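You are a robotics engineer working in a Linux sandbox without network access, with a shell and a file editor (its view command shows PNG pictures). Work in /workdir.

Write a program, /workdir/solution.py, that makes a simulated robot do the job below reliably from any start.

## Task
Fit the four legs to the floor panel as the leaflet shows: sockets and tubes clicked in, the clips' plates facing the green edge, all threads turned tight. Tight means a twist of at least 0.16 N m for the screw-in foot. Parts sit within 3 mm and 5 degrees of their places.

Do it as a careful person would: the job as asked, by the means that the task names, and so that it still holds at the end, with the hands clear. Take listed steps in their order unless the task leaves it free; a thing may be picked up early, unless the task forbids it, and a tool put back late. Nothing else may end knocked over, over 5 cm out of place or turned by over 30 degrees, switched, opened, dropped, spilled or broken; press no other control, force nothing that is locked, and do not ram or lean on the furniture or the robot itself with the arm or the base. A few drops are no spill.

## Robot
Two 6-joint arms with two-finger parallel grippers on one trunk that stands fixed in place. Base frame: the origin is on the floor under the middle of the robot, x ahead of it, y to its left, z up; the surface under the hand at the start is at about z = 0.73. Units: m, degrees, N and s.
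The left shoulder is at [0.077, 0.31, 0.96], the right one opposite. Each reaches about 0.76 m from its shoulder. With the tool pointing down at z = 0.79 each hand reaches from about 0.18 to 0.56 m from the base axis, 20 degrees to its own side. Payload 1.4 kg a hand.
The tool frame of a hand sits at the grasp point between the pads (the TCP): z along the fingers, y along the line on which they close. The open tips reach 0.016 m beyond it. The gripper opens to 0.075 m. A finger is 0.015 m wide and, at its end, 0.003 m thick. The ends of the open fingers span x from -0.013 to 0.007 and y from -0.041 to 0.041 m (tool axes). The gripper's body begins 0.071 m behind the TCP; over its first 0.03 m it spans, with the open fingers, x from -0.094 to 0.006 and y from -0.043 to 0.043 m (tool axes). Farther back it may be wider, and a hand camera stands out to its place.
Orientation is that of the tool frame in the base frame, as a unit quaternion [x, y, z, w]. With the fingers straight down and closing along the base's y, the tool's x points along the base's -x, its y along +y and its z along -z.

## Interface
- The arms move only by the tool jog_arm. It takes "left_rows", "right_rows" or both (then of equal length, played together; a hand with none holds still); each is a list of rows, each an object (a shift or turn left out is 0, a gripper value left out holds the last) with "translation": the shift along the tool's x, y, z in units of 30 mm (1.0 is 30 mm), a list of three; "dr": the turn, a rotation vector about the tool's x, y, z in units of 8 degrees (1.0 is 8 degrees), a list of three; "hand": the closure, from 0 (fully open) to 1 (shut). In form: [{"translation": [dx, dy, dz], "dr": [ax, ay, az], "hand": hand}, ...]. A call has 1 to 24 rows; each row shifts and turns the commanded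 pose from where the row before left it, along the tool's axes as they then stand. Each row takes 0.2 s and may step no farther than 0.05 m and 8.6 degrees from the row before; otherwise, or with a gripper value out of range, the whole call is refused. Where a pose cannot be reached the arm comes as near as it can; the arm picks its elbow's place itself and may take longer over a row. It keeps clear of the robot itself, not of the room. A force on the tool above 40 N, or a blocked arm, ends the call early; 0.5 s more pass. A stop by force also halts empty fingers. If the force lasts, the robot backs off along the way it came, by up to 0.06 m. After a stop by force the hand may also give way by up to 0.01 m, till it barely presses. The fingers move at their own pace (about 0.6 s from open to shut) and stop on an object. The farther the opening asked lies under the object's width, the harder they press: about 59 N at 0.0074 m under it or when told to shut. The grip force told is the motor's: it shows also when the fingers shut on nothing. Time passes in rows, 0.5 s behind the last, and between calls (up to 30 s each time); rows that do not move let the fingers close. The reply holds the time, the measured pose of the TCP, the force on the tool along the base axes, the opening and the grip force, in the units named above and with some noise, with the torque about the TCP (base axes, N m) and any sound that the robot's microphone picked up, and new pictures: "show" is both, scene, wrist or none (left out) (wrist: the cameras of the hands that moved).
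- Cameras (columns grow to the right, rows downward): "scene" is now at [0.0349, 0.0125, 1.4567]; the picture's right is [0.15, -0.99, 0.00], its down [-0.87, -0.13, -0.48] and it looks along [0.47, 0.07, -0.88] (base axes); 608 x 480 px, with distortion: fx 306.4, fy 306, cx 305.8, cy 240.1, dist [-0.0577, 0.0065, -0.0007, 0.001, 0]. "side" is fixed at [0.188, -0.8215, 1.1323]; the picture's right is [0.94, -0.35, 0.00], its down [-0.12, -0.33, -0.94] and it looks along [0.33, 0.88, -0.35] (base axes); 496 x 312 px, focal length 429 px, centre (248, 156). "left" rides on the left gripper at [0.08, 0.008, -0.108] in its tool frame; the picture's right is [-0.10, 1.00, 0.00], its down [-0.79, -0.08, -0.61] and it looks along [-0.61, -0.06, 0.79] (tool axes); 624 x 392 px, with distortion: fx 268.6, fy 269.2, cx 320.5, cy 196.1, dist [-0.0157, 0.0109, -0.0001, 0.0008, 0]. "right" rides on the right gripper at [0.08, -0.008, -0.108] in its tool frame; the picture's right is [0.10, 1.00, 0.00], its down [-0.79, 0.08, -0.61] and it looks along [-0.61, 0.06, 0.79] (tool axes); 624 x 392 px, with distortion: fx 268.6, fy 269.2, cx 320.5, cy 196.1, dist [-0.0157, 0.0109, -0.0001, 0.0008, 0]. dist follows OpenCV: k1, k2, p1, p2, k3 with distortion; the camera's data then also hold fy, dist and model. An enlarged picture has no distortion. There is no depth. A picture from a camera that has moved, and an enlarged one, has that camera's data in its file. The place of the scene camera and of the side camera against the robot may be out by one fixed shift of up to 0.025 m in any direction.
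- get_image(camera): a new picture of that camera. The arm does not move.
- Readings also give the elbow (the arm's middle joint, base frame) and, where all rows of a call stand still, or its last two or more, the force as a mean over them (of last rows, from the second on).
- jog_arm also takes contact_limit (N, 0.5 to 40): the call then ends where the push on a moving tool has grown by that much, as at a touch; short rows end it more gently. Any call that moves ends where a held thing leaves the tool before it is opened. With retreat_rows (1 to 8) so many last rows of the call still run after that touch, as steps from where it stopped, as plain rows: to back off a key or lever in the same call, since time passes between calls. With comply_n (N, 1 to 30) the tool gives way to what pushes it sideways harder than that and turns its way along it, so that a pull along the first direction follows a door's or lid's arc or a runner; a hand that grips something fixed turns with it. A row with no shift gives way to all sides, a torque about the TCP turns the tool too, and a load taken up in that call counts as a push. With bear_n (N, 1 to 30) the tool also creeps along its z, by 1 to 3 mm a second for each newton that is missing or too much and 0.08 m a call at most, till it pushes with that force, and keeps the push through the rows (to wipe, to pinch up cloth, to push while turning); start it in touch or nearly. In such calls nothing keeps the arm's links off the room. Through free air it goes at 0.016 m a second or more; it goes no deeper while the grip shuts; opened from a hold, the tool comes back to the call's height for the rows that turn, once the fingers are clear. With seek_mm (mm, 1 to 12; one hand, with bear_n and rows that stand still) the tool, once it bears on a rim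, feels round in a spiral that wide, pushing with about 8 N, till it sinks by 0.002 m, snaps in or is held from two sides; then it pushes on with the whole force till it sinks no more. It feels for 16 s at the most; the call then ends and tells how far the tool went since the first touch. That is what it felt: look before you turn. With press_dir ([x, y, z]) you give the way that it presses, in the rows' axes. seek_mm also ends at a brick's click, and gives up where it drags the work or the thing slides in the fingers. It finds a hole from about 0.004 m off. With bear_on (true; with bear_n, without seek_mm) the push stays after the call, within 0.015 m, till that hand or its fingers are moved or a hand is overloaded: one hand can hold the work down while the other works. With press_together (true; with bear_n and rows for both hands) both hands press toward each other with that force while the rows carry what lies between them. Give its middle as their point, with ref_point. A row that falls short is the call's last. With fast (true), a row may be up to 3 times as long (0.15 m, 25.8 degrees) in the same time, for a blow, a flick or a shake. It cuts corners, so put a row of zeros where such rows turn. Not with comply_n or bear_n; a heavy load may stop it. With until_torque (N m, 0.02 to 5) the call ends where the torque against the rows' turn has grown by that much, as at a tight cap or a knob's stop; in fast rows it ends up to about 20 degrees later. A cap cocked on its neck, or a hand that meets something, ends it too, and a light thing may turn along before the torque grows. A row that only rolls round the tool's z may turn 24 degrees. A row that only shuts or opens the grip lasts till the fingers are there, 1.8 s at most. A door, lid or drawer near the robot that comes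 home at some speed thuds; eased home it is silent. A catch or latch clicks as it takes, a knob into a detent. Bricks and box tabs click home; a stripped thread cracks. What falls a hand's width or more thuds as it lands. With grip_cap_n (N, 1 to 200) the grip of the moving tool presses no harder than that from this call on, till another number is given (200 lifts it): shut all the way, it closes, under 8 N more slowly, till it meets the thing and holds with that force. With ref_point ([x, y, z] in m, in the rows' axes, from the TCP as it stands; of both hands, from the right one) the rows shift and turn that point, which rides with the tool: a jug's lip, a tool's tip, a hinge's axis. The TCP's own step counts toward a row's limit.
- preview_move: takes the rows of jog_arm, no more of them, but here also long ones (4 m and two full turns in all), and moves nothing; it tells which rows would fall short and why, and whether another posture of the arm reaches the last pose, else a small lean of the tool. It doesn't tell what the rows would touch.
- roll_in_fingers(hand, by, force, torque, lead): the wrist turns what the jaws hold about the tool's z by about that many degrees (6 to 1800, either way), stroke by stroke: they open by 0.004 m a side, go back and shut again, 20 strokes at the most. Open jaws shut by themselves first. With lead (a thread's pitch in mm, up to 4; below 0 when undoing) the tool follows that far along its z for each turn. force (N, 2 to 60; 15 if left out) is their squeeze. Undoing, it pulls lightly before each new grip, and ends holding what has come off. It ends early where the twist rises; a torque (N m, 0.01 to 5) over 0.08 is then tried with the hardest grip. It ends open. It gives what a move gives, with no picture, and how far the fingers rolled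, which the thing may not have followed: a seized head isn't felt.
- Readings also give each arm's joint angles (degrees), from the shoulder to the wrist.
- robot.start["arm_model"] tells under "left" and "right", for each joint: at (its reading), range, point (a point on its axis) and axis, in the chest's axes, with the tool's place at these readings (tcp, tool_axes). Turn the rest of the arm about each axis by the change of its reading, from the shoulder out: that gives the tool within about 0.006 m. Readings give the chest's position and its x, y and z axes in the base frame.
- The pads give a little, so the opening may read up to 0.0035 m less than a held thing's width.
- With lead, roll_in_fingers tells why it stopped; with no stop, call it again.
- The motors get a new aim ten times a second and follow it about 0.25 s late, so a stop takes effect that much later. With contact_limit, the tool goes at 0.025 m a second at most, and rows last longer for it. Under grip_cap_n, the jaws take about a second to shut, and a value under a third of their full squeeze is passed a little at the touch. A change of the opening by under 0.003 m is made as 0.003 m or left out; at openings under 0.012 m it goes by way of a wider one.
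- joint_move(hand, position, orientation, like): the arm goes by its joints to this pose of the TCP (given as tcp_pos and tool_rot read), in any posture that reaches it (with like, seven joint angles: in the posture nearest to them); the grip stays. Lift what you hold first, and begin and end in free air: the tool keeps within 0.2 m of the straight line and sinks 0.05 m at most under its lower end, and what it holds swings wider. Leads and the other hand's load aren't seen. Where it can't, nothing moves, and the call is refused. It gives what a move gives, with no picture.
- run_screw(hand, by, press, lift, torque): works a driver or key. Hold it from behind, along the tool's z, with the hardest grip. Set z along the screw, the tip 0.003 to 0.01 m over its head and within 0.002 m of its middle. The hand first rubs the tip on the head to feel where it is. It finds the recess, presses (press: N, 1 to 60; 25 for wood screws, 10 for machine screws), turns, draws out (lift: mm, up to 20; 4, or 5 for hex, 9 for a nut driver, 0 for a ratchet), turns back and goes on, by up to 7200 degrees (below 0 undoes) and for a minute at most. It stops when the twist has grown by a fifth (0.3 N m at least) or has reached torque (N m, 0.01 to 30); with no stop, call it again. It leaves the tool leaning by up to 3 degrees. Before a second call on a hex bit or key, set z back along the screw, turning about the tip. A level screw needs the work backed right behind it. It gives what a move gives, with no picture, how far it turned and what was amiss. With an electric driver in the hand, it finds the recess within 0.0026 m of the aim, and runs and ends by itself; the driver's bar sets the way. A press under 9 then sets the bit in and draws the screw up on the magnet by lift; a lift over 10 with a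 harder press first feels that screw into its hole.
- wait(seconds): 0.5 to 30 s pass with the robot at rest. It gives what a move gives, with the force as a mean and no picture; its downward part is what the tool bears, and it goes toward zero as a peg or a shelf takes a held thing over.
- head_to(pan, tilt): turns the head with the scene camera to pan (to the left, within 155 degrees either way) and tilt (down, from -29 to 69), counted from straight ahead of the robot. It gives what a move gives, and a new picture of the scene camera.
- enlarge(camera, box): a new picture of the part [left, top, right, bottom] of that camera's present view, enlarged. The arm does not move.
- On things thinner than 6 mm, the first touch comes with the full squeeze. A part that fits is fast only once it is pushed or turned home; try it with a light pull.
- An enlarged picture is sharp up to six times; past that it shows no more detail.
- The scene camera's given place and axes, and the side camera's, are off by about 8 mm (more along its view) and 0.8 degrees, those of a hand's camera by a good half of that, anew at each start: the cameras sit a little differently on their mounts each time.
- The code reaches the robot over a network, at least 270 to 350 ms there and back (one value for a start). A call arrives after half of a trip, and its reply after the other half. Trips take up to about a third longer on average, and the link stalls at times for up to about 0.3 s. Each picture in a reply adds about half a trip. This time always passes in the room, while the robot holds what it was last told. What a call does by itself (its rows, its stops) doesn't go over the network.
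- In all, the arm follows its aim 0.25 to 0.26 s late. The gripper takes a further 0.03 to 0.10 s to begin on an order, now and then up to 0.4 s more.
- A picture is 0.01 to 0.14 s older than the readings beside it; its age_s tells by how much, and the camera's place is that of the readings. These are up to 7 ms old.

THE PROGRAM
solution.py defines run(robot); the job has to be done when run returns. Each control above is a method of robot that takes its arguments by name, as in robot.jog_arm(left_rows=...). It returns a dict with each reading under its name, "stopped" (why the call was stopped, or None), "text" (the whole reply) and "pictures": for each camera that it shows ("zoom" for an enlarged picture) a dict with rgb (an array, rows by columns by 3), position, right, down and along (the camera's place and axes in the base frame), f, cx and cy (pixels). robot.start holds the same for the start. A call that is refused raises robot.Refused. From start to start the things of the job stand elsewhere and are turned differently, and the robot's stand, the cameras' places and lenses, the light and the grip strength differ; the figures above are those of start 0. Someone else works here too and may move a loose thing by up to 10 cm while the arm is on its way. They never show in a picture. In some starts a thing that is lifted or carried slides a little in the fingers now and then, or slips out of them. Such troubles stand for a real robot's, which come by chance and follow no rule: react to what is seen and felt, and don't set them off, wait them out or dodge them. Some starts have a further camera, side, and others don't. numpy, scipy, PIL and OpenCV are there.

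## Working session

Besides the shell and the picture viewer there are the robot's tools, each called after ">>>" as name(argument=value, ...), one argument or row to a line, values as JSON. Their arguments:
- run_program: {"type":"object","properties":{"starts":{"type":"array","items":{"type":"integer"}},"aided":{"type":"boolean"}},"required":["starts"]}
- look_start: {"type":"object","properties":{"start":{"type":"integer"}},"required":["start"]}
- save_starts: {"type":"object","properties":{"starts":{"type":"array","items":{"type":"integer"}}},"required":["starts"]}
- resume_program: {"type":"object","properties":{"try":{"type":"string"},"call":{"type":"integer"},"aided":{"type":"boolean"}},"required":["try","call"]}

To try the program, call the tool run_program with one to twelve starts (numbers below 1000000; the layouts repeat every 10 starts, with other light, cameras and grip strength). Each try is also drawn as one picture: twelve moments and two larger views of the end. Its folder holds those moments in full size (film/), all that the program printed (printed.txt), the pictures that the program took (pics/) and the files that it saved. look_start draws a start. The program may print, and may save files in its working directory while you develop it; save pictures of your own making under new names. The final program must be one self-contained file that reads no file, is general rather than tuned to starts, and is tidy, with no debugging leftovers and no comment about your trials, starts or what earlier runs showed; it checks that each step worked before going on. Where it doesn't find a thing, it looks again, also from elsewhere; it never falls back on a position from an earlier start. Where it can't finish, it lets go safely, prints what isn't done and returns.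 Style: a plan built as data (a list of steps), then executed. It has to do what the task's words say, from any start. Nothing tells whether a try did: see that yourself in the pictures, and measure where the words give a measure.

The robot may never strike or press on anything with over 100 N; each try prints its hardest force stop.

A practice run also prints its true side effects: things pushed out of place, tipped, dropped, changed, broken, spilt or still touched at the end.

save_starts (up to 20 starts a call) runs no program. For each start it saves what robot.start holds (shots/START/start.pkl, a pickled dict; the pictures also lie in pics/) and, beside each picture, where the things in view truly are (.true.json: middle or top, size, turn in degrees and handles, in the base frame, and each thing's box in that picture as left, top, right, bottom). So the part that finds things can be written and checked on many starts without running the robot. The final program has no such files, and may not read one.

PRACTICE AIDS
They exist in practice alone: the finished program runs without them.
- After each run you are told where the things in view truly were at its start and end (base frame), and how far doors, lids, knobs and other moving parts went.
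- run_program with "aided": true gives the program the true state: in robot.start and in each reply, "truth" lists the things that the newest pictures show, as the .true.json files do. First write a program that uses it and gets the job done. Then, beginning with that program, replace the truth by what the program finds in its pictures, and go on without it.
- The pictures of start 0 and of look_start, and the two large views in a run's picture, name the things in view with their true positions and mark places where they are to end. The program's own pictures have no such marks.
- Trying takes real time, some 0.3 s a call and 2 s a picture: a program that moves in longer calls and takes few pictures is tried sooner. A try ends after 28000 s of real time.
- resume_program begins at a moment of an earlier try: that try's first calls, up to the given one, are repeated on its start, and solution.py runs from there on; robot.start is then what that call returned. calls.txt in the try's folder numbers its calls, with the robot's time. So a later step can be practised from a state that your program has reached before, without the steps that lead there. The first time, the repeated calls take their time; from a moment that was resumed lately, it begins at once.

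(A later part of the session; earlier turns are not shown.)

```bash
cd /workdir && cat src/h_work.py src/i_main.py src/d_world.py
```

```text
# --------------------------------------------------------------------------------------
# Handling the parts
# --------------------------------------------------------------------------------------

SECOND_TRIES = np.array([(0, 0), (0, 0), (1.5, 0), (-1.5, 0), (0, 1.5), (0, -1.5)]) * MM     # offsets at a hole
FIRMEST_PUSH = 37.0                                 # N
FREE_TURN = THREAD_TURN - 130 * DEG                 # so far a foot is turned in long strokes
MOST_ADRIFT = 45                                    # calls after which an arm is parked to make its aim exact again
TIGHT = 0.55                                        # N m: well over what is asked, well under what turns the panel


def stand_off(cell, arm, part, tool, opening):
    """Brings the open hand before a part and looks at it. Returns whether the part is where it was thought to be."""
    if arm.adrift > MOST_ADRIFT:
        cell.park(arm)
    cell.travel_to(arm, tool @ shift(0, 0, -STAND_OFF), opening=min(opening, OPEN), show=True)
    cell.fix(arm, part.leg)
    before = part.pose
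    if cell.sight(arm, part):
        return True
    if part.leg is not None:
        raise Trouble(f"the {part.kind} is not on leg {part.leg + 1} as it should be")
    if part.pose is before:
        cell.bench.parts.remove(part)
        cell.search(cell.wrist_view(arm))
        if cell.bench.missing(part.kind) > 0:
            raise Trouble(f"a {part.kind} is no longer where it was")
    return False


def reach_in(arm, tool, opening):
    """Brings the open fingers round a part. Where they catch on something, they go back and try again."""
    arm.opening = min(opening, OPEN)
    for _ in range(3):
        arm.glide(tool @ shift(0, 0, -0.03))
        arm.settle(tool @ shift(0, 0, -0.03), within=1.2 * MM)
        arm.glide(tool, 0.008)
        if arm.settle(tool, tries=1) < 4.5 * MM:
            return
    raise Trouble(f"the {arm.side} hand does not get where it should")


def check_width(arm, part, grasp):
    if abs(arm.width - grasp.width) > 3.2 * MM:
        raise Trouble(f"the fingers have not shut on the {part.kind} as they should")


def take(cell, arm, part, grasp):
    """Grips a part, and lifts it if it is loose. Returns False, with nothing touched, if the plan no longer fits."""
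    bench, loose = cell.bench, part.leg is None
    options = Options(bench, part.kind, part.pose, [grasp], [arm], part, seated=not loose, step=5)
    hold = inverse(part.pose) @ options.best()[2]

    def entry():
        costs, chosen = weigh_entries(bench, arm, (part.pose @ hold)[None], grasp.width, part, options.lift, 2 * MM)
        room, offset, _ = ENTRIES[chosen[0]]
        return part.pose @ hold @ offset, grasp.width + 2 * room, np.isfinite(costs[0])

    if not stand_off(cell, arm, part, *entry()[:2]):
        return False
    tool, opening, clear = entry()
    if not clear:
        return False
    reach_in(arm, tool, opening)
    left_over = mismatch(inverse(hold), inverse(arm.tool) @ part.pose, PAD)
    arm.grasp(0)
    check_width(arm, part, grasp)
    arm.held, arm.grip = part, turned_about(inverse(hold), PAD, left_over * [1, 0, 1, 0, 1, 0])
    if loose:
        part.state = "held"
        arm.rise(options.lift, rest=0)
    return True


def let_go(cell, arm):
    """Opens the fingers and draws them back."""
    part = arm.held
    arm.relax()
    room = ENTRIES[weigh_entries(cell.bench, arm, arm.tool[None], arm.width, part, 0.0, 2 * MM)[1][0]][0]
    if part.leg is None:
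        part.pose, part.state = arm.tool @ arm.grip, "loose"
    arm.held = None
    arm.grasp(min(arm.width + 2 * room + MM, OPEN))
    arm.draw_back(STAND_OFF, rest=0)


def hover(cell, arm, place, height, leg=None):
    """Carries the held part to a height over its place and looks. Returns how the part is spun about its axis there."""
    kind = arm.held.kind
    for _ in range(3):
        grasp = Grasp(inverse(arm.grip), arm.width)
        tool = Options(cell.bench, kind, place, [grasp], [arm], seated=leg is not None, step=5).best()[2]
        spin = inverse(place) @ tool @ arm.grip
        cell.travel_to(arm, shift(0, 0, height) @ tool, show=True)
        slid = cell.look_in_hand(arm)
        cell.fix(arm, leg)
        if slid < 0.008:
            break
    return spin


def set_down(cell, arm, place):
    """Sets the held part down on a flat top."""
    part, spin = arm.held, hover(cell, arm, place, 0.025)
    tool = place @ spin @ inverse(arm.grip)
    arm.glide(shift(0, 0, 0.006) @ tool, 0.008)
    arm.settle(shift(0, 0, 0.006) @ tool)
    arm.bear(shift(0, 0, -0.001) @ tool, apply(arm.grip, part.shape.middle), 1.0)
    let_go(cell, arm)
    part.pose = shift(*(part.middle - apply(place, part.shape.middle))[:2]) @ place @ spin
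    part.shifted = True


def insert(cell, arm, leg):
    """Puts the held part on its leg, as far as it slides in freely, and keeps hold of it."""
    bench, part = cell.bench, arm.held
    seat = SEATS[part.kind]
    arm.clicked = False
    for offset in SECOND_TRIES:
        spin = hover(cell, arm, bench.seat(part.kind, leg), seat.depth + HOVER, leg)

        def tool(height):
            return shift(*offset, height) @ bench.seat(part.kind, leg) @ spin @ inverse(arm.grip)

        arm.glide(tool(seat.depth + 0.006), 0.008, rest=0)
        arm.settle(tool(seat.depth - MM), apply(arm.grip, EZ * seat.tip), 0.8 * MM, above=0.006, tries=4)
        cell.look_in_hand(arm)
        cell.fix(arm, leg)
        tip = apply(arm.grip, EZ * seat.tip)
        arm.settle(tool(seat.depth - MM), tip, 0.6 * MM, above=0.006, tries=5)
        arm.lower(tip, seat.height + seat.tip + seat.depth - 0.004)
        first = min(seat.depth, 0.022)
        arm.bear(tool(seat.depth - first), tip, 4.0)
        if apply(arm.tool, tip)[2] - seat.tip - seat.height < seat.depth - 0.65 * first:
            if first < seat.depth:
                arm.bear(tool(0), tip, 2.0)
            if apply(arm.tool, tip)[2] - seat.tip - seat.height < 0.008:
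                part.pose, part.state, part.leg = bench.seat(part.kind, leg) @ spin, "placed", leg
                return
        arm.bear(tool(seat.depth + 0.015), tip, 0.0)
    raise Trouble(f"the {part.kind} does not go onto leg {leg + 1}")


def carry_out(cell, move, leg):
    if take(cell, move.arm, move.part, move.grasp):
        if move.place is None:
            insert(cell, move.arm, leg)
        else:
            set_down(cell, move.arm, move.place)


def bring(cell, kind, leg, dither):
    """Sees to it that a part of this kind is on the leg. Returns it, and the arm that still holds it, if any."""
    for count in range(8):
        part = cell.bench.on_leg(kind, leg)
        if part:
            return part, next((arm for arm in cell.arms.values() if arm.held is part), None)
        cell.sweep(kind)
        carry_out(cell, plan_next(cell, kind, leg, dither + max(0, count - 2)), leg)
    raise Trouble(f"no {kind} has got to leg {leg + 1}")


def take_on_leg(cell, part, dither):
    """Grips a part that is on its leg, with the arm and grasp that suit best for bringing it home."""
    bench, grasps = cell.bench, PLATE_PINCHES if part.kind == "clip" else GRASPS[part.kind]
    for _ in range(3):
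        now, home = (Options(bench, part.kind, place, grasps, list(cell.arms.values()), part, seated=True)
                     for place in (part.pose, bench.seat(part.kind, part.leg)))
        arm, grasp, _ = now.best((cell.random.uniform(0, dither, now.cost.shape) + 8 * np.isinf(home.cost))[..., None])
        if take(cell, arm, part, grasp):
            return arm
    raise Trouble(f"no hand has room to grip the {part.kind} on leg {part.leg + 1}")


# --------------------------------------------------------------------------------------
# The steps of the leaflet
# --------------------------------------------------------------------------------------

def press_home(arm):
    """Pushes the held part down in short pushes, each harder than the last, till it clicks."""
    part = arm.held
    tip = apply(arm.grip, EZ * SEATS[part.kind].tip)
    give = abs(arm.bearing(tip) / STIFFNESS).max()
    steady, firmest = min(12.0, 7 * DEG / give), min(FIRMEST_PUSH, MOST_DEFLECTION / give)
    try:
        arm.push(tip, np.linspace(4, steady, 4))
        for force in np.linspace(steady, firmest, int((firmest - steady) / 3) + 2)[1:]:
            if not arm.clicked:
                with contextlib.suppress(Blocked):
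                    arm.push(tip, [force, force, steady, steady])
    except Hemmed as trouble:
        print(f"While pressing a {part.kind} home: {trouble}.")
    finally:
        if arm.clicked:
            part.state = "fitted"
    arm.push(tip, np.linspace(steady * arm.load.any(), 0, 3))


def click_in(cell, kind, leg, dither):
    part, arm = bring(cell, kind, leg, dither)
    if arm:
        if arm.clicked or firmest_push(arm.side, arm.q) > 20:
            press_home(arm)
        let_go(cell, arm)
    if part.state != "fitted":
        arm = take_on_leg(cell, part, dither)
        arm.clicked = False
        press_home(arm)
        let_go(cell, arm)
    if part.state != "fitted":
        raise Trouble(f"the {kind} on leg {leg + 1} has not clicked")
    part.pose = cell.bench.seat(kind, leg)


def slide_on(cell, kind, leg, dither):
    """Slides a clip down its tube and turns its plate toward the green edge."""
    bench = cell.bench
    clip, arm = bring(cell, kind, leg, dither)
    if arm:
        let_go(cell, arm)
        cell.fix(arm, leg)
        if not cell.sight(arm, clip):
            raise Trouble(f"the clip is not on leg {leg + 1} as it should be")
    for _ in range(4):
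        if bench.looks_home(clip, 2.5 * DEG):
            clip.state = "fitted"
            return
        arm = take_on_leg(cell, clip, dither)
        turn_clip(cell, arm)
        let_go(cell, arm)
    raise Trouble(f"the clip on leg {leg + 1} does not face the green edge")


def turn_clip(cell, arm):
    """Turns a clip, held by its plate, about its tube toward the green edge, as far as the hand can go."""
    bench, clip = cell.bench, arm.held
    clip.pose = arm.tool @ arm.grip
    askew = bench.askew(clip)
    poses = bench.seat("clip", clip.leg) @ pose(rot(np.linspace(askew, 0, int(abs(askew) / (4 * DEG)) + 2)[1:, None] * EZ))
    tools = poses @ inverse(arm.grip)
    clear = np.isfinite(weigh_entries(bench, arm, tools, arm.width, clip, 0.0)[0])
    count = int(np.append(clear, False).argmin())
    if count:
        arm.follow(arm.model.joints(tools[:count])[0])
        clip.pose = poses[count - 1]


def screw_in(cell, kind, leg, dither):
    """Turns a foot into its tube, stroke by stroke; long strokes at first, then short steps till the twist is felt."""
    bench = cell.bench
    foot, arm = bring(cell, kind, leg, dither)
    if arm:
        let_go(cell, arm)
    arm, grasp, first, last = plan_strokes(cell, foot, dither)
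    opening = grasp.width + 0.014

    def tool(spin, turned):
        sunk = THREAD_PITCH * min(turned, THREAD_TURN) / (2 * np.pi)
        return bench.seat(kind, leg) @ pose(rot(EZ * spin), -EZ * sunk) @ grasp.tool

    def arc(start, end, screwing):
        spins = np.linspace(start, end, int(abs(end - start) / (7.5 * DEG)) + 2)[1:]
        return arm.model.joints(np.array([tool(spin, foot.turned + screwing * (start - spin)) for spin in spins]))[0]

    spin = (first + last) / 2
    stand_off(cell, arm, foot, tool(spin, foot.turned), opening)
    seen = (SEATS[kind].height - foot.pose[2, 3]) / THREAD_PITCH * 2 * np.pi
    foot.turned = np.clip(foot.turned, seen - 240 * DEG, max(seen, 0) + 240 * DEG)
    reach_in(arm, tool(spin, foot.turned), opening)
    arm.held, twist, stopped_at = foot, 0.0, -np.inf
    while foot.turned < THREAD_TURN + 540 * DEG:
        arm.grasp(0, 25 if foot.turned < FREE_TURN - (first - last) else 40)
        check_width(arm, foot, grasp)
        while spin > last + DEG and twist < TIGHT:
            step = min(spin - last, 3 * DEG if twist > 0.15 else np.clip(FREE_TURN - foot.turned, 10 * DEG, 60 * DEG))
            arm.follow(arc(spin, spin - step, True))
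            spin, foot.turned = spin - step, foot.turned + step
            twist = arm.twist()
        if twist >= TIGHT:
            if foot.turned - stopped_at < 20 * DEG:     # it has stopped at the same place with a fresh grip
                foot.pose, foot.state = tool(0, THREAD_TURN) @ inverse(grasp.tool), "fitted"
                let_go(cell, arm)
                return
            twist, stopped_at = TIGHT / 2, foot.turned
            arm.relax()
        arm.grasp(opening)
        arm.follow(arc(spin, first, False))
        spin = first
    raise Trouble(f"the foot on leg {leg + 1} does not get tight")


# --------------------------------------------------------------------------------------
# The plan and its execution
# --------------------------------------------------------------------------------------

MOST_TRIES = 8                                      # at one step


def set_up(cell, dither):
    cell.find_board()
    cell.survey()
    for arm in reversed(cell.arms.values()):
        cell.calibrate(arm)


def make_room(cell, dither):
    for _ in range(6):
        move = plan_making_room(cell)
        if move is None:
            return
        carry_out(cell, move, None)


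def inspect(cell, dither):
    cell.survey()


def clear_hand(cell, arm):
    """After a failure: sets down or lets go of what the hand holds, and draws the hand back."""
    part = arm.held
    if part and part.state == "held" and arm.width > 0.012:
        arm.relax()
        arm.rise(max(0.9 - arm.tool[2, 3], 0))
        cell.look_in_hand(arm)
        set_down(cell, arm, plan_rest(cell, arm))
    elif abs(arm.goal - park_joints(arm.side)).max() > DEG:
        arm.relax()
        arm.held = None
        if part and part.state == "held":
            cell.bench.parts.remove(part)
        if arm.opening == 0:
            arm.grasp(min(max(arm.width, 0.035) + 0.014, OPEN))
        arm.draw_back(STAND_OFF)


def put_down_anywhere(cell, arm):
    """Lowers what the hand holds till it touches something, and opens."""
    part, arm.held = arm.held, None
    if part in cell.bench.parts and part.state == "held":
        cell.bench.parts.remove(part)
        with contextlib.suppress(Trouble):
            arm.rise(min(0, BOARD_TOP + 0.012 - arm.tool[2, 3]), contact_limit=8)
    arm.grasp(min(arm.width + 0.014, OPEN))
    arm.draw_back(STAND_OFF)


def recover(cell):
    """Empties and parks both hands."""
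    for arm in sorted(cell.arms.values(), key=lambda arm: -abs(arm.goal - park_joints(arm.side)).max()):
        for way_out in (clear_hand, clear_hand, put_down_anywhere):
            try:
                way_out(cell, arm)
                cell.park(arm)
                break
            except (Trouble, cell.robot.Refused) as trouble:
                print(f"While clearing the {arm.side} hand: {trouble}.")


@dataclass
class Step:
    text: str
    action: callable
    part: tuple = ()                                # the kind and the leg, in a step that fits a part
    passed: bool = False
    tries: int = 0

    def done(self, cell):
        return cell.bench is not None and cell.bench.fitted(*self.part) if self.part else self.passed


def make_plan():
    def steps(action, kind, words):
        return [Step(words.format(leg + 1), action, (k, leg)) for k, leg in ORDER if k == kind]

    return [Step("find the kit and learn where the hands are", set_up),
            *steps(click_in, "socket", "click in the socket of leg {}"),
            Step("move parts that the legs would hem in", make_room),
            *steps(click_in, "tube", "click in the tube of leg {}"),
            *steps(slide_on, "clip", "slide a clip onto leg {}, its plate toward the green edge"),
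            *steps(screw_in, "foot", "screw in the foot of leg {} till it is tight"),
            Step("park the hands and inspect the work", inspect)]


def execute(cell, plan):
    """Does the first step that is not done, again and again; after a failure the bench is surveyed anew."""
    unsure = False
    while True:
        step = next((step for step in plan if not step.done(cell)), None)
        if step is None or step.tries >= MOST_TRIES:
            return
        try:
            if unsure and plan[0].passed:
                cell.survey()
            else:
                plan[-1].passed = False
                step.action(cell, *step.part, dither=1.5 * max(0, step.tries - 1))
                step.passed, step.tries = True, step.tries + 1
            unsure = False
        except (Trouble, cell.robot.Refused) as trouble:
            print(f"While trying to {step.text}: {trouble}.")
            step.tries, unsure = step.tries + 1, True
            if cell.bench:
                recover(cell)


def run(robot):
    cell, plan = Cell(robot), make_plan()
    try:
        execute(cell, plan)
    finally:
        if cell.bench:
            recover(cell)
        left = [step.text for step in plan if not step.done(cell)]
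        print("Not done: " + "; ".join(left) + "." if left else "All four legs are fitted.")
# --------------------------------------------------------------------------------------
# Keeping clear: the hand and arm as balls, the bench as boxes
# --------------------------------------------------------------------------------------

OPEN = 0.075
PAD = np.array([-3, 0, 6]) * MM                     # the point between the pads that a part's axis is put on
LENS = np.array([80, 0, -108]) * MM                 # about where the hand's camera is
FINGER_BALLS = np.array([(x, r, z, r) for z, r, xs in (
    (14.5, 1.5, (-4.5, 0, 5)), (7, 2, (-10, -3, 4.5)), (-3, 2.5, (-18, -7, 4.5)), (-14, 3.5, (-25, -11, 4)),
    (-28, 6, (-33, -16, 2)), (-44, 11, (-48, -26, -3)), (-58, 12, (-80, -56, -30, -4))) for x in xs]) * MM
HAND_BALLS = np.array([(x, y, -84, 20) for x in (-76, -44, -12) for y in (-30, 0, 30)]
                      + [(-44, 0, -120, 33), (-44, 0, -165, 36), (15, 0, -130, 13), (40, 0, -130, 13),
                         (65, 0, -128, 14), (89, -8, -122, 16), (89, 8, -122, 16)]) * MM
PART_BALLS = {kind: np.array(balls) * MM for kind, balls in {
    "socket": [(0, 0, 8, 29)], "tube": [(0, 0, z, 19) for z in (12, 36, 60, 84)],
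    "foot": [(0, 0, 7, 26), (0, 0, -14, 12)], "clip": [(0, 0, 9, 23), (-24, 0, 9, 23)]}.items()}


def hand_balls(width):
    finger = FINGER_BALLS + [0, width / 2, 0, 0]
    return np.concatenate([finger, finger * [1, -1, 1, 1], HAND_BALLS])


def hand_pieces(width):
    """The fingers and the gripper's body as convex pieces in the tool's frame."""
    cuts = [corners((x0, x1), (0, thick), (z,)) * MM + EY * width / 2
            for z, x0, x1, thick in ((16, -6, 6.5, 2.5), (-13, -28, 7.5, 7), (-45, -52, 8, 22), (-66, -94, 8, 22))]
    finger = [np.concatenate(pair) for pair in zip(cuts, cuts[1:])]
    return finger + [piece * [1, -1, 1] for piece in finger] + [corners((-96, 8), (-60, 60), (-100, -60)) * MM]


def link_balls(joints):
    """Balls along the upper arm, forearm and wrist, from the joints' points (..., 6, 3)."""
    spans = ((1, 2, (0.35, 0.7, 1.0), 0.055), (2, 3, (0.25, 0.5, 0.75, 1.0), 0.045), (3, 4, (0.5,), 0.042))
    centres = [joints[..., a, :] * (1 - t) + joints[..., b, :] * t for a, b, ts, _ in spans for t in ts]
    return np.stack(centres, -2), np.array([radius for _, _, ts, radius in spans for _ in ts])


def slab(x0, x1, y0, y1, top, bottom=0.68):
    low, high = np.array([x0, y0, bottom]), np.array([x1, y1, top])
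    return pose(p=(low + high) / 2), (high - low) / 2


LEAFLET = (shift(0.212, 0.13, TABLE_TOP) @ pose(rot(EY * 27 * DEG)) @ shift(0.05, 0, 0.185), np.array([0.05, 0.27, 0.125]))
TOOL_STAND = (slab(0.224, 0.29, -0.361, -0.183, 0.795), slab(0.222, 0.276, -0.25, -0.206, 0.957),
              slab(0.239, 0.271, -0.327, -0.295, 0.927))
ROBOT_BODY = (slab(-0.17, 0.172, -0.45, 0.45, 0.86, 0.78), slab(-0.05, 0.05, -0.05, 0.05, 1.6))


@dataclass(frozen=True)
class Seat:
    """How a kind of part goes onto a leg."""
    height: float                                   # of the part's origin when it is pushed in
    tip: float                                      # z of its leading end
    depth: float                                    # how far it slides in
    carrier: str                                    # the part that it goes onto


SEATS = {"socket": Seat(0.757, -0.011, 0.011, None), "tube": Seat(0.761, 0.0, 0.022, "socket"),
         "clip": Seat(0.783, 0.0, 0.073, "tube"), "foot": Seat(0.865, -0.022, 0.013, "tube")}
ORDER = [(kind, leg) for kind in SEATS for leg in range(4) if kind != "clip" or LEG_PLACES[leg, 0] < 0]
LAST_LEG = ORDER[-1][1]
THREAD_PITCH, THREAD_TURN = 3 * MM, 1095 * DEG      # from where the foot drops in to its stop


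@dataclass(eq=False)
class Part:
    kind: str
    pose: np.ndarray
    state: str = "loose"                            # loose, held, placed (on its leg, not yet home) or fitted
    leg: int = None
    shifted: bool = False                           # whether it has been set down where there is room round it
    turned: float = 0.0                             # how far a foot has been screwed in

    @property
    def shape(self):
        return (SHAPES if self.leg is None else MOUNTED)[self.kind]

    @property
    def middle(self):
        return apply(self.pose, self.shape.middle)

    @property
    def pieces(self):
        return [apply(self.pose, piece) for piece in self.shape.pieces]


class Bench:
    """What stands round the robot, in the board's frame."""

    def __init__(self, base):
        self.parts = []
        self.panel = np.eye(4)
        self.base = base                            # the pose of the robot's base
        self.berth = 0.0                            # extra room to be given to the legs

    def move_panel(self, T):
        for part in self.parts:
            if part.leg is not None:
                part.pose = T @ inverse(self.panel) @ part.pose
        self.panel = T

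    def seat(self, kind, leg):
        return self.panel @ shift(*LEG_PLACES[leg], SEATS[kind].height)

    def on_leg(self, kind, leg):
        return next((part for part in self.parts if part.kind == kind and part.leg == leg), None)

    def loose(self, kind):
        return [part for part in self.parts if part.kind == kind and part.state == "loose"]

    def ahead(self, kind, berth=0.0):
        """The bench as it will be when only the last part of this kind is left to fit."""
        bench = copy.copy(self)
        bench.berth = berth
        bench.parts = [part for part in self.parts if part.state == "loose"]
        bench.parts += [Part(k, self.seat(k, leg), "fitted", leg) for k, leg in ORDER[:ORDER.index((kind, LAST_LEG))]]
        return bench

    def fitted(self, kind, leg):
        part = self.on_leg(kind, leg)
        return part is not None and part.state == "fitted"

    def askew(self, clip):
        """How far a clip on its leg is turned from facing the green edge."""
        x = self.panel[:3, :3].T @ clip.pose[:3, 0]
        return np.arctan2(x[1], x[0])

    def looks_home(self, part, askew):
        highest = SEATS[part.kind].height + (-4.5 if part.kind == "foot" else 3) * MM
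        return part.pose[2, 3] < highest and (part.kind != "clip" or abs(self.askew(part)) < askew)

    def missing(self, kind):
        """How many parts of this kind are not accounted for."""
        return sum(k == kind for k, _ in ORDER) - sum(part.kind == kind for part in self.parts)

    def on_panel(self, part):
        x, y, _ = apply(inverse(self.panel), part.middle)
        return PANEL[0] < x < PANEL[1] and PANEL[2] < y < PANEL[3]

    def gap(self, centres, radii, skip=(), most=0.06, woodwork=True):
        """The least gap between each set of balls (..., balls, 3) and everything but the skipped parts."""
        shape = centres.shape[:-1]
        centres, radii = centres.reshape(-1, 3), np.broadcast_to(radii, shape).ravel()
        gap = np.full(len(centres), most)
        low = np.flatnonzero(centres[:, 2] - radii < 0.885 + most)
        panel, panel_half = slab(*PANEL)
        floor = [slab(*block) for block in (TABLE, BOARD, *RACKS)] + [(self.panel @ panel, panel_half)]
        lowest = low[centres[low, 2] - radii[low] < RACKS[:, 4].max() + most]
        tall = [LEAFLET, *TOOL_STAND] + [(self.base @ T, half) for T, half in ROBOT_BODY]
        for boxes, chosen, margin in ((floor if woodwork else [], lowest, 0), (tall, slice(None), 0.008)):
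            for T, half in boxes:
                a, b, c = abs(T[:3, :3].T @ (centres[chosen] - T[:3, 3]).T) - half[:, None]
                outside = np.sqrt(np.maximum(a, 0) ** 2 + np.maximum(b, 0) ** 2 + np.maximum(c, 0) ** 2)
                inside = np.minimum(np.maximum(np.maximum(a, b), c), 0)
                gap[chosen] = np.minimum(gap[chosen], outside + inside - radii[chosen] - margin)
        x, y, z = centres[low].T
        for part in self.parts:
            if part.state != "held" and part not in skip:
                px, py, pz = part.middle
                wide = radii + self.berth if self.berth and part.leg is not None else radii
                near = low[(x - px) ** 2 + (y - py) ** 2 + (z - pz) ** 2 < (part.shape.radius + most + wide[low]) ** 2]
                if len(near):
                    gap[near] = np.minimum(gap[near], part.shape.distance(apply(inverse(part.pose), centres[near])) - wide[near])
        return gap.reshape(shape).min(-1)
```

```bash
cd /workdir && cat src/f_move.py
```

```text
# --------------------------------------------------------------------------------------
# Getting about and looking
# --------------------------------------------------------------------------------------

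def park_joints(side):
    azimuth = -MIRROR[side] * 80 * DEG
    return solve_joints(side, pose(tool_axes(azimuth, 10 * DEG), ARM_BASE[side] + heading(azimuth) * 0.28 + EZ * 0.04))[0]


HEAD_LOOKS = ((0, 58), (14, 52), (-14, 64))         # pan, tilt


def gap_between(centres, radii, others, other_radii):
    gaps = norm(centres[..., :, None, :] - others[..., None, :, :], axis=-1) - radii[:, None] - other_radii
    return gaps.min((-1, -2))


class Cell:
    """The robot at its bench: both arms, the head's camera and what is known of the parts."""

    def __init__(self, robot):
        self.robot = robot
        self.arms = {side: Arm(robot, side, np.eye(4)) for side in SIDES}
        self.bench = None
        self.head_frame = None                      # the base frame in the board's frame, as the head's camera has it
        self.random = np.random.default_rng(0)

    def other(self, arm):
        return self.arms[SIDES[arm.side == SIDES[0]]]

    # ---- ways through free air

    def _way(self, arm, corners_, width):
        """Samples a path through joint angles; returns them, the gap at each and the motion between them."""
        path = [corners_[0][None]]
        for a, b in zip(corners_, corners_[1:]):
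            path.append(np.linspace(a, b, int(abs(b - a).max() / (5 * DEG)) + 3)[1:])
        path = np.concatenate(path)
        centres, radii = arm.balls(path, width)
        gaps = self.bench.gap(centres, radii)
        others, other_radii = self.other(arm).balls(self.other(arm).q)
        if norm(centres[:, -10:, None] - others[-10:], axis=-1).min() < 0.45:
            gaps = np.minimum(gaps, gap_between(centres, radii, others, other_radii))
        return path, gaps, norm(np.diff(centres, axis=0), axis=-1).max(1)

    def route(self, arm, q, width):
        """The quickest clear path to joint angles q, in rows that are the shorter the closer things are."""
        def raised(joints):
            T = arm.model.tool(joints)
            inward = unit((apply(arm.model.base, ARM_BASE[arm.side]) - T[:3, 3]) * [1, 1, 0])
            moves = [EZ * 0.05, EZ * 0.11, EZ * 0.05 + inward * 0.04, EZ * 0.12 + inward * 0.07, -T[:3, 2] * 0.07]
            options, room = arm.model.joints(pose(p=np.array(moves)) @ T)
            return [[]] + [[option] for option in options[room > 3 * DEG]]

        ups, downs = raised(arm.goal), raised(q)
        high = np.array([(arm.goal[0] + q[0]) / 2, 5 * DEG, 85 * DEG, 55 * DEG, 0, (arm.goal[5] + q[5]) / 2])
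        rounds = [[[]], [a + b for a, b in zip(ups[1:], downs[1:])], [a + b for a in ups for b in downs],
                  [a + [high] + b for a in ups for b in downs]]
        best = (np.inf, None, None, 0)
        for vias in rounds:
            for via in vias:
                path, gaps, moves = self._way(arm, [arm.goal, *via, q], width)
                travelled = np.concatenate([[0], np.cumsum(moves)])
                needed = np.minimum(np.minimum(gaps[0] + 0.25 * travelled, gaps[-1] + 0.25 * (travelled[-1] - travelled)), 0.02)
                lack = max(0, (needed - 3 * MM - gaps).max())
                times = np.concatenate([[0], np.cumsum(moves / np.clip(np.minimum(gaps[1:], gaps[:-1]), 0.012, 0.055))])
                cost = times[-1] + 3000 * lack
                if cost < best[0] and (lack == 0 or gaps[1:-1].min() > min(gaps[0], gaps[-1], 6 * MM) - MM):
                    best = (cost, path, times, lack)
            if best[1] is not None and best[3] == 0:
                break
        _, path, times, _ = best
        if path is None:
            raise Trouble(f"no clear way for the {arm.side} arm")
        ticks = np.linspace(0, times[-1], int(times[-1]) + 2)
        ticks = np.concatenate([ticks[1:-1], [ticks[-1] - 0.3 * ticks[1]], ticks[-1:]])
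        return np.stack([np.interp(ticks, times, column) for column in path.T], 1)

    def travel(self, arm, q, opening=None, **options):
        if abs(q - arm.goal).max() > 20 * DEG:
            arm.model.local = np.eye(4)
        path = self.route(arm, q, None if opening is None else max(arm.width, opening))
        arm.opening = arm.opening if opening is None else opening
        arm.follow(path, **options)

    def travel_to(self, arm, T, **options):
        self.park(self.other(arm))
        q, room = arm.model.joints(T)
        if room < 0:
            raise Trouble(f"the {arm.side} arm cannot reach that far")
        self.travel(arm, q, **options)

    def park(self, arm):
        q = park_joints(arm.side)
        if abs(arm.goal - q).max() > DEG:
            self.travel(arm, q, rest=0)
        if arm.adrift:
            arm.jump(q)

    # ---- the hands' cameras

    def hide_hand(self, view, arm):
        """Hides the hand that carries the view's camera."""
        tool = view.camera @ inverse(arm.model.lens())
        view.hide([apply(tool, piece) for piece in hand_pieces(arm.width)], int(view.focal[0] / 130) + 1)
        return view

    def hide_parts(self, view, keep=(), within=np.inf):
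        """Hides the parts that are within so far of the camera, but for those to keep."""
        for part in self.bench.parts:
            ahead = (part.middle - view.eye) @ view.camera[:3, 2]
            if part not in keep and ahead > 0.05 and norm(part.middle - view.eye) < within:
                view.hide(part.pieces, int(view.focal[0] * (3 if part.state == "held" else 1.5) * MM / ahead) + 1)
        return view

    def wrist_view(self, arm):
        if arm.picture is None:
            arm.send([arm.aim] * 2, show=True)
        if arm.held and arm.held.state == "held":
            arm.held.pose = arm.tool @ arm.grip
        return self.hide_hand(View(arm.picture, arm.model.camera(arm.q)), arm)

    def close_view(self, arm, part):
        """An enlarged picture of a part from the hand's camera."""
        view = self.wrist_view(arm)
        pixels = view.project(apply(part.pose, part.shape.points))
        low, high = pixels.min(0), pixels.max(0)
        half = view.size * np.clip(((high - low) / view.size).max() * 1.5, 1 / 6, 1) / 2
        middle = np.clip((low + high) / 2, half, view.size - half)
        box = np.round(np.concatenate([middle - half, middle + half])).astype(int).tolist()
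        return self.hide_hand(View(self.robot.enlarge(camera=arm.side, box=box)["pictures"]["zoom"], view.camera), arm)

    def fix_mount(self, arm):
        """Finds the camera's true place on the hand from the outline of the open fingers."""
        view = View(arm.picture, arm.model.mount)
        fits = [fit(Fingers(arm.width), view, pose(p=view.camera[:3, 2] * depth), spread(0.005, 0.45), (16, 10, 6, 3, 2),
                    pivot=view.eye, in_pixels=True, expected=np.eye(4)) for depth in (0, -0.008, 0.008)]
        best = max(fits, key=lambda found: found.edges.support)
        if best.edges.support > 0.72:
            arm.model.learn_mount(inverse(best.pose) @ arm.model.mount, spread(0.4 * MM, 3.0))
        return best.edges.support > 0.72

    def fix(self, arm, leg=None):
        """Corrects where the hand is from the woodwork in its picture, and from what stands on the given leg.

        Returns whether that worked.
        """
        bench, view = self.bench, self.wrist_view(arm)
        pivot = apply(arm.tool, EZ * 0.04)
        doubt = arm.model.doubt(arm.q, pivot)
        size = np.sqrt(np.trace(doubt[:3, :3])) + 0.15 * np.sqrt(np.trace(doubt[3:, 3:]))
        standing = [part for part in bench.parts if part.leg == leg and part.state == "fitted" and part.kind in ("socket", "tube")]
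        landmarks = []
        if standing:
            own_view = self.hide_parts(view.copy(), standing, norm(standing[0].middle - view.eye) + 0.01)
            landmarks = [(own_view, LEG if len(standing) > 1 else SHAPES["socket"], shift(*LEG_PLACES[leg], PANEL_TOP))]
        self.hide_parts(view)
        near, wide = (8, 5, 3, 2), (16, 12, 8, 5, 3, 2)
        for far_off, play, reaches in ((size > 0.012, 0.5 * MM, wide if size > 0.005 else near), (False, 4 * MM, wide), (True, 4 * MM, wide)):
            trial = view.copy()
            if far_off:
                doubt = doubt + spread(0.007, 1)
                search_camera(trial, bench.panel, pivot, np.sqrt(doubt[0, 0]), np.sqrt(doubt[3, 3]) / DEG)
            panel, covariance, fixed, top = locate_camera(trial, bench.panel, pivot, 4 * doubt + spread(0.002, 0.5), play, reaches, landmarks)
            hits = np.concatenate([fixed.hit, top.hit])
            enough = hits.sum() > 30 or (hits.sum() > 11 and hits.mean() > 0.8 and reaches is near)
            if enough and all(len(edges.hit) < 25 or edges.support > 0.45 for edges in (fixed, top)):
                arm.model.learn(arm.q, trial.camera, pivot, covariance)
                bench.move_panel(panel)
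                return True
        return False

    def sight(self, arm, part):
        """Finds a part's exact pose with the hand's camera. Returns whether it is about where it was thought to be."""
        loose, view = part.leg is None, self.close_view(arm, part)
        carriers = [self.bench.on_leg(kind, part.leg) for kind in ("socket", "tube") if not loose]
        self.hide_parts(view, [part, *carriers], norm(part.middle - view.eye))
        if not loose and len(Edges(view, part.shape, part.pose, MM).hit) < 35:      # hidden by what is above it
            return True
        if loose:
            doubt = spread([0.003, 0.003, 0.002], [3, 3, 10])
            steps = [(x, y, 0, 0, 0, turn * DEG) for x, y, turn in corners((-0.007, 0, 0.007), (-0.007, 0, 0.007), (-12, 0, 12))]
        else:
            doubt = spread([0.0015, 0.0015, 0.003], [2, 2, 6])
            steps = [(0, 0, z, 0, 0, turn * DEG) for z in (-0.006, 0, 0.006) for turn in range(-24, 25, 12)]
        found = fit_widely(part.shape, view, part.pose, doubt, apply(part.pose, part.shape.middle * loose), steps, 0.7)
        if part.kind == "tube" and loose:
            found = right_way_round(view, found, doubt)
        if found.edges.support < 0.45:
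            return False
        slide = rested(part.shape, found.pose, view.eye, self.bench.panel) @ inverse(found.pose)
        if loose and 1.5 * MM < norm(slide[:3, 3]) < 7 * MM:     # it does lie on the woodwork, so the hand is that far off
            found.pose, arm.model.local = slide @ found.pose, slide @ arm.model.local
        change, part.pose = mismatch(part.pose, found.pose, part.middle), found.pose
        return norm(change[:3]) < 0.009 and norm(change[3:]) < 12 * DEG

    def look_in_hand(self, arm):
        """Finds how the held part lies in the fingers. Returns how far its leading end has shifted."""
        part, before = arm.held, arm.grip
        view = self.close_view(arm, part)
        self.hide_parts(view, [part], norm(part.middle - view.eye))
        view.camera, doubt = arm.model.lens(), spread([0.003, 0.001, 0.003], [1.5, 5, 3])
        slides = [(x, 0, z, 0, turn * DEG, 0) for x, z, turn in corners((-0.006, 0, 0.006), (-0.006, 0, 0.006), range(-24, 25, 12))]
        if part.kind == "tube" and angle(apply(inverse(before), view.eye) - part.shape.middle, -EZ) < 22 * DEG:
            found = fit(part.shape, view, before, doubt / 4, CLOSE_REACHES, PAD)    # its closed end does not show a tilt
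        else:
            found = fit_widely(part.shape, view, before, doubt, PAD, slides, 0.8)
        if part.kind == "tube":
            found = right_way_round(view, found, doubt)
        if found.edges.support < 0.4:
            raise Trouble(f"the {part.kind} is not to be made out in the fingers")
        arm.grip = found.pose
        tip = EZ * SEATS[part.kind].tip
        return norm(apply(arm.grip, tip) - apply(before, tip))

    def look_down(self, arm, x, y, lean=0, turn=0, tilt=0, reach=None):
        """Holds the open hand over the bench, toward the place x, y, and takes a picture. Returns whether it can."""
        shoulder = apply(arm.model.base, ARM_BASE[arm.side])
        toward, m = np.array([x, y]) - shoulder[:2], -MIRROR[arm.side]
        azimuth = np.arctan2(toward[1], toward[0])
        axes = tool_axes(azimuth, lean * DEG) @ rot(EX * m * tilt * DEG) @ rot(EZ * m * turn * DEG)
        place = shoulder + heading(azimuth) * (reach or np.clip(norm(toward), 0.3, 0.45)) - EZ * 0.025
        if arm.model.joints(pose(axes, place))[1] < 2 * DEG:
            return False
        self.travel_to(arm, pose(axes, place), opening=OPEN, show=True, rest=3)
        return True

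    def calibrate(self, arm):
        """Shows the board to the hand's camera from several postures."""
        mounted = False
        for y, reach, lean, turn, tilt in ((0.2, 0.37, 0, 0, 0), (0.05, 0.42, 5, -60, 20), (0.25, 0.40, 5, 60, -15),
                                           (0.05, 0.48, 25, 0, 0), (0.3, 0.36, -10, -20, 10), (0.15, 0.4, 0, 30, 0)):
            if (not mounted or len(arm.model.fixes) < 4) and self.look_down(arm, 0, -MIRROR[arm.side] * y, lean, turn, tilt, reach):
                mounted = mounted or self.fix_mount(arm)
                self.fix(arm)
        if len(arm.model.fixes) < 2:
            raise Trouble(f"the {arm.side} hand's camera cannot make out the board")
        self.bench.base = nudged(arm.model.base, arm.model.x[:6])

    # ---- the head's camera

    def find_board(self):
        for side, arm in self.arms.items():
            arm.jump(park_joints(side))
        for pan, tilt in HEAD_LOOKS:
            picture = self.robot.head_to(pan=pan, tilt=tilt)["pictures"]["scene"]
            view = View(picture, stated_camera(picture))
            board = search_board(view)
            if board is None:
                continue
            view.camera = inverse(board) @ view.camera
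            if locate_camera(view, np.eye(4), EZ * 0.75, spread(0.02, 2), 0.002, (5, 3, 2))[2].support > 0.35:
                self.head_frame = view.camera @ inverse(stated_camera(picture))
                board = inverse(self.head_frame)
                base = inverse(pose(rot(EZ * np.arctan2(board[1, 0], board[0, 0])), apply(board, EZ * 0.75) * [1, 1, 0]))
                self.bench = Bench(base)
                for arm in self.arms.values():
                    arm.model.base = base
                return
        raise Trouble("the kit's board is not to be seen")

    def head_view(self, pan, tilt):
        """A sharp view of the whole bench, put together from enlarged pictures; it also tells where the panel lies."""
        bench, picture = self.bench, self.robot.head_to(pan=pan, tilt=tilt)["pictures"]["scene"]
        overview = View(picture, self.head_frame @ stated_camera(picture))
        locate_camera(overview, bench.panel, EZ * 0.75, spread(0.008, 1), 0.002, (6, 4, 3, 2))
        zone = overview.project(corners((TABLE[0], 0.235), TABLE[2:4], (TABLE_TOP, 0.775)))
        low, high = np.maximum(zone.min(0), 0), np.minimum(zone.max(0), overview.size)
        size = overview.size / 4.8
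        xs, ys = (np.linspace(a, b - n, int(np.ceil((b - a - 8) / (n - 8)))) for a, b, n in zip(low, high, size))
        boxes = [np.round([x, y, x + size[0], y + size[1]]).astype(int).tolist() for x, y in itertools.product(xs, ys)]
        view = stitched(overview, [self.robot.enlarge(camera="scene", box=box)["pictures"]["zoom"] for box in boxes])
        for start in (bench.panel, search_panel(view)):
            trial = self.hide_parts(view.copy())
            panel, _, fixed, top = locate_camera(trial, start, EZ * 0.75, spread(0.004, 0.4), 0.006, (18, 10, 6, 3, 2))
            if min(fixed.support, top.support) > 0.45:
                bench.move_panel(panel)
                return view.copy(camera=trial.camera)
        raise Trouble("the panel is not to be made out")

    # ---- taking stock

    def check_legs(self, view):
        """Sees what is on each leg, save for sockets and tubes that have clicked in."""
        bench, finder = self.bench, Finder(view.copy(), self.bench.panel)
        for kind, leg in reversed(ORDER):
            part, carrier = bench.on_leg(kind, leg), SEATS[kind].carrier
            if (carrier is None or bench.fitted(carrier, leg)) and not (kind in ("socket", "tube") and bench.fitted(kind, leg)):
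                guess = finder.seated(kind, bench.seat(kind, leg))
                if guess.score > (0.45 if part else 0.6):
                    if part is None:
                        part = Part(kind, guess.pose, "placed", leg)
                        bench.parts.append(part)
                    part.pose = guess.pose
                    part.state = part.state if bench.looks_home(part, 3 * DEG) else "placed"
                elif part and part.state != "fitted":
                    bench.parts.remove(part)
            if bench.on_leg(kind, leg):
                finder.claim(SHAPES[kind], bench.on_leg(kind, leg).pose)

    def search(self, view, last_seen=()):
        """Adds the parts that are missing and show in the view, looking first where some were last seen."""
        finder = Finder(view, self.bench.panel)
        for part in self.bench.parts:
            if (part.middle - view.eye) @ view.camera[:3, 2] > 0.05:
                finder.claim(part.shape, part.pose)
        for guess in sorted(finder.search([Guess(part.kind, part.pose, False) for part in last_seen]), key=lambda g: -g.score):
            if self.bench.missing(guess.kind) > 0:
                self.bench.parts.append(Part(guess.kind, guess.pose))

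    def survey(self):
        """Takes stock of the bench anew with the head's camera, turning the head for what is missing."""
        bench, seen = self.bench, False
        last_seen = [part for part in bench.parts if part.state == "loose"]
        for arm in self.arms.values():
            self.park(arm)
        for pan, tilt in HEAD_LOOKS:
            if not seen or any(bench.missing(kind) > 0 for kind in SEATS):
                try:
                    view = self.head_view(pan, tilt)
                except Trouble:
                    continue
                if not seen:
                    bench.parts = [part for part in bench.parts if part.state != "loose"]
                    self.check_legs(view)
                self.search(view, () if seen else last_seen)
                seen = True
        if not seen:
            raise Trouble("the panel is not to be made out")
        for part in sorted(last_seen, key=lambda part: not part.shifted):   # out of the head's sight, till a hand looks
            if bench.missing(part.kind) > 0 and all(norm(part.middle - other.middle) > 0.028 for other in bench.parts):
                bench.parts.append(part)

    def sweep(self, kind):
        """Looks for a missing part from close by, with the hands' cameras."""
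        for arm, y, (x, lean) in itertools.product(self.arms.values(), (0.08, 0.28, 0.48), ((-0.2, -15), (0.05, 5))):
            if not self.bench.loose(kind) and self.look_down(arm, x, -MIRROR[arm.side] * y, lean):
                self.fix(arm)
                self.search(self.wrist_view(arm))
```

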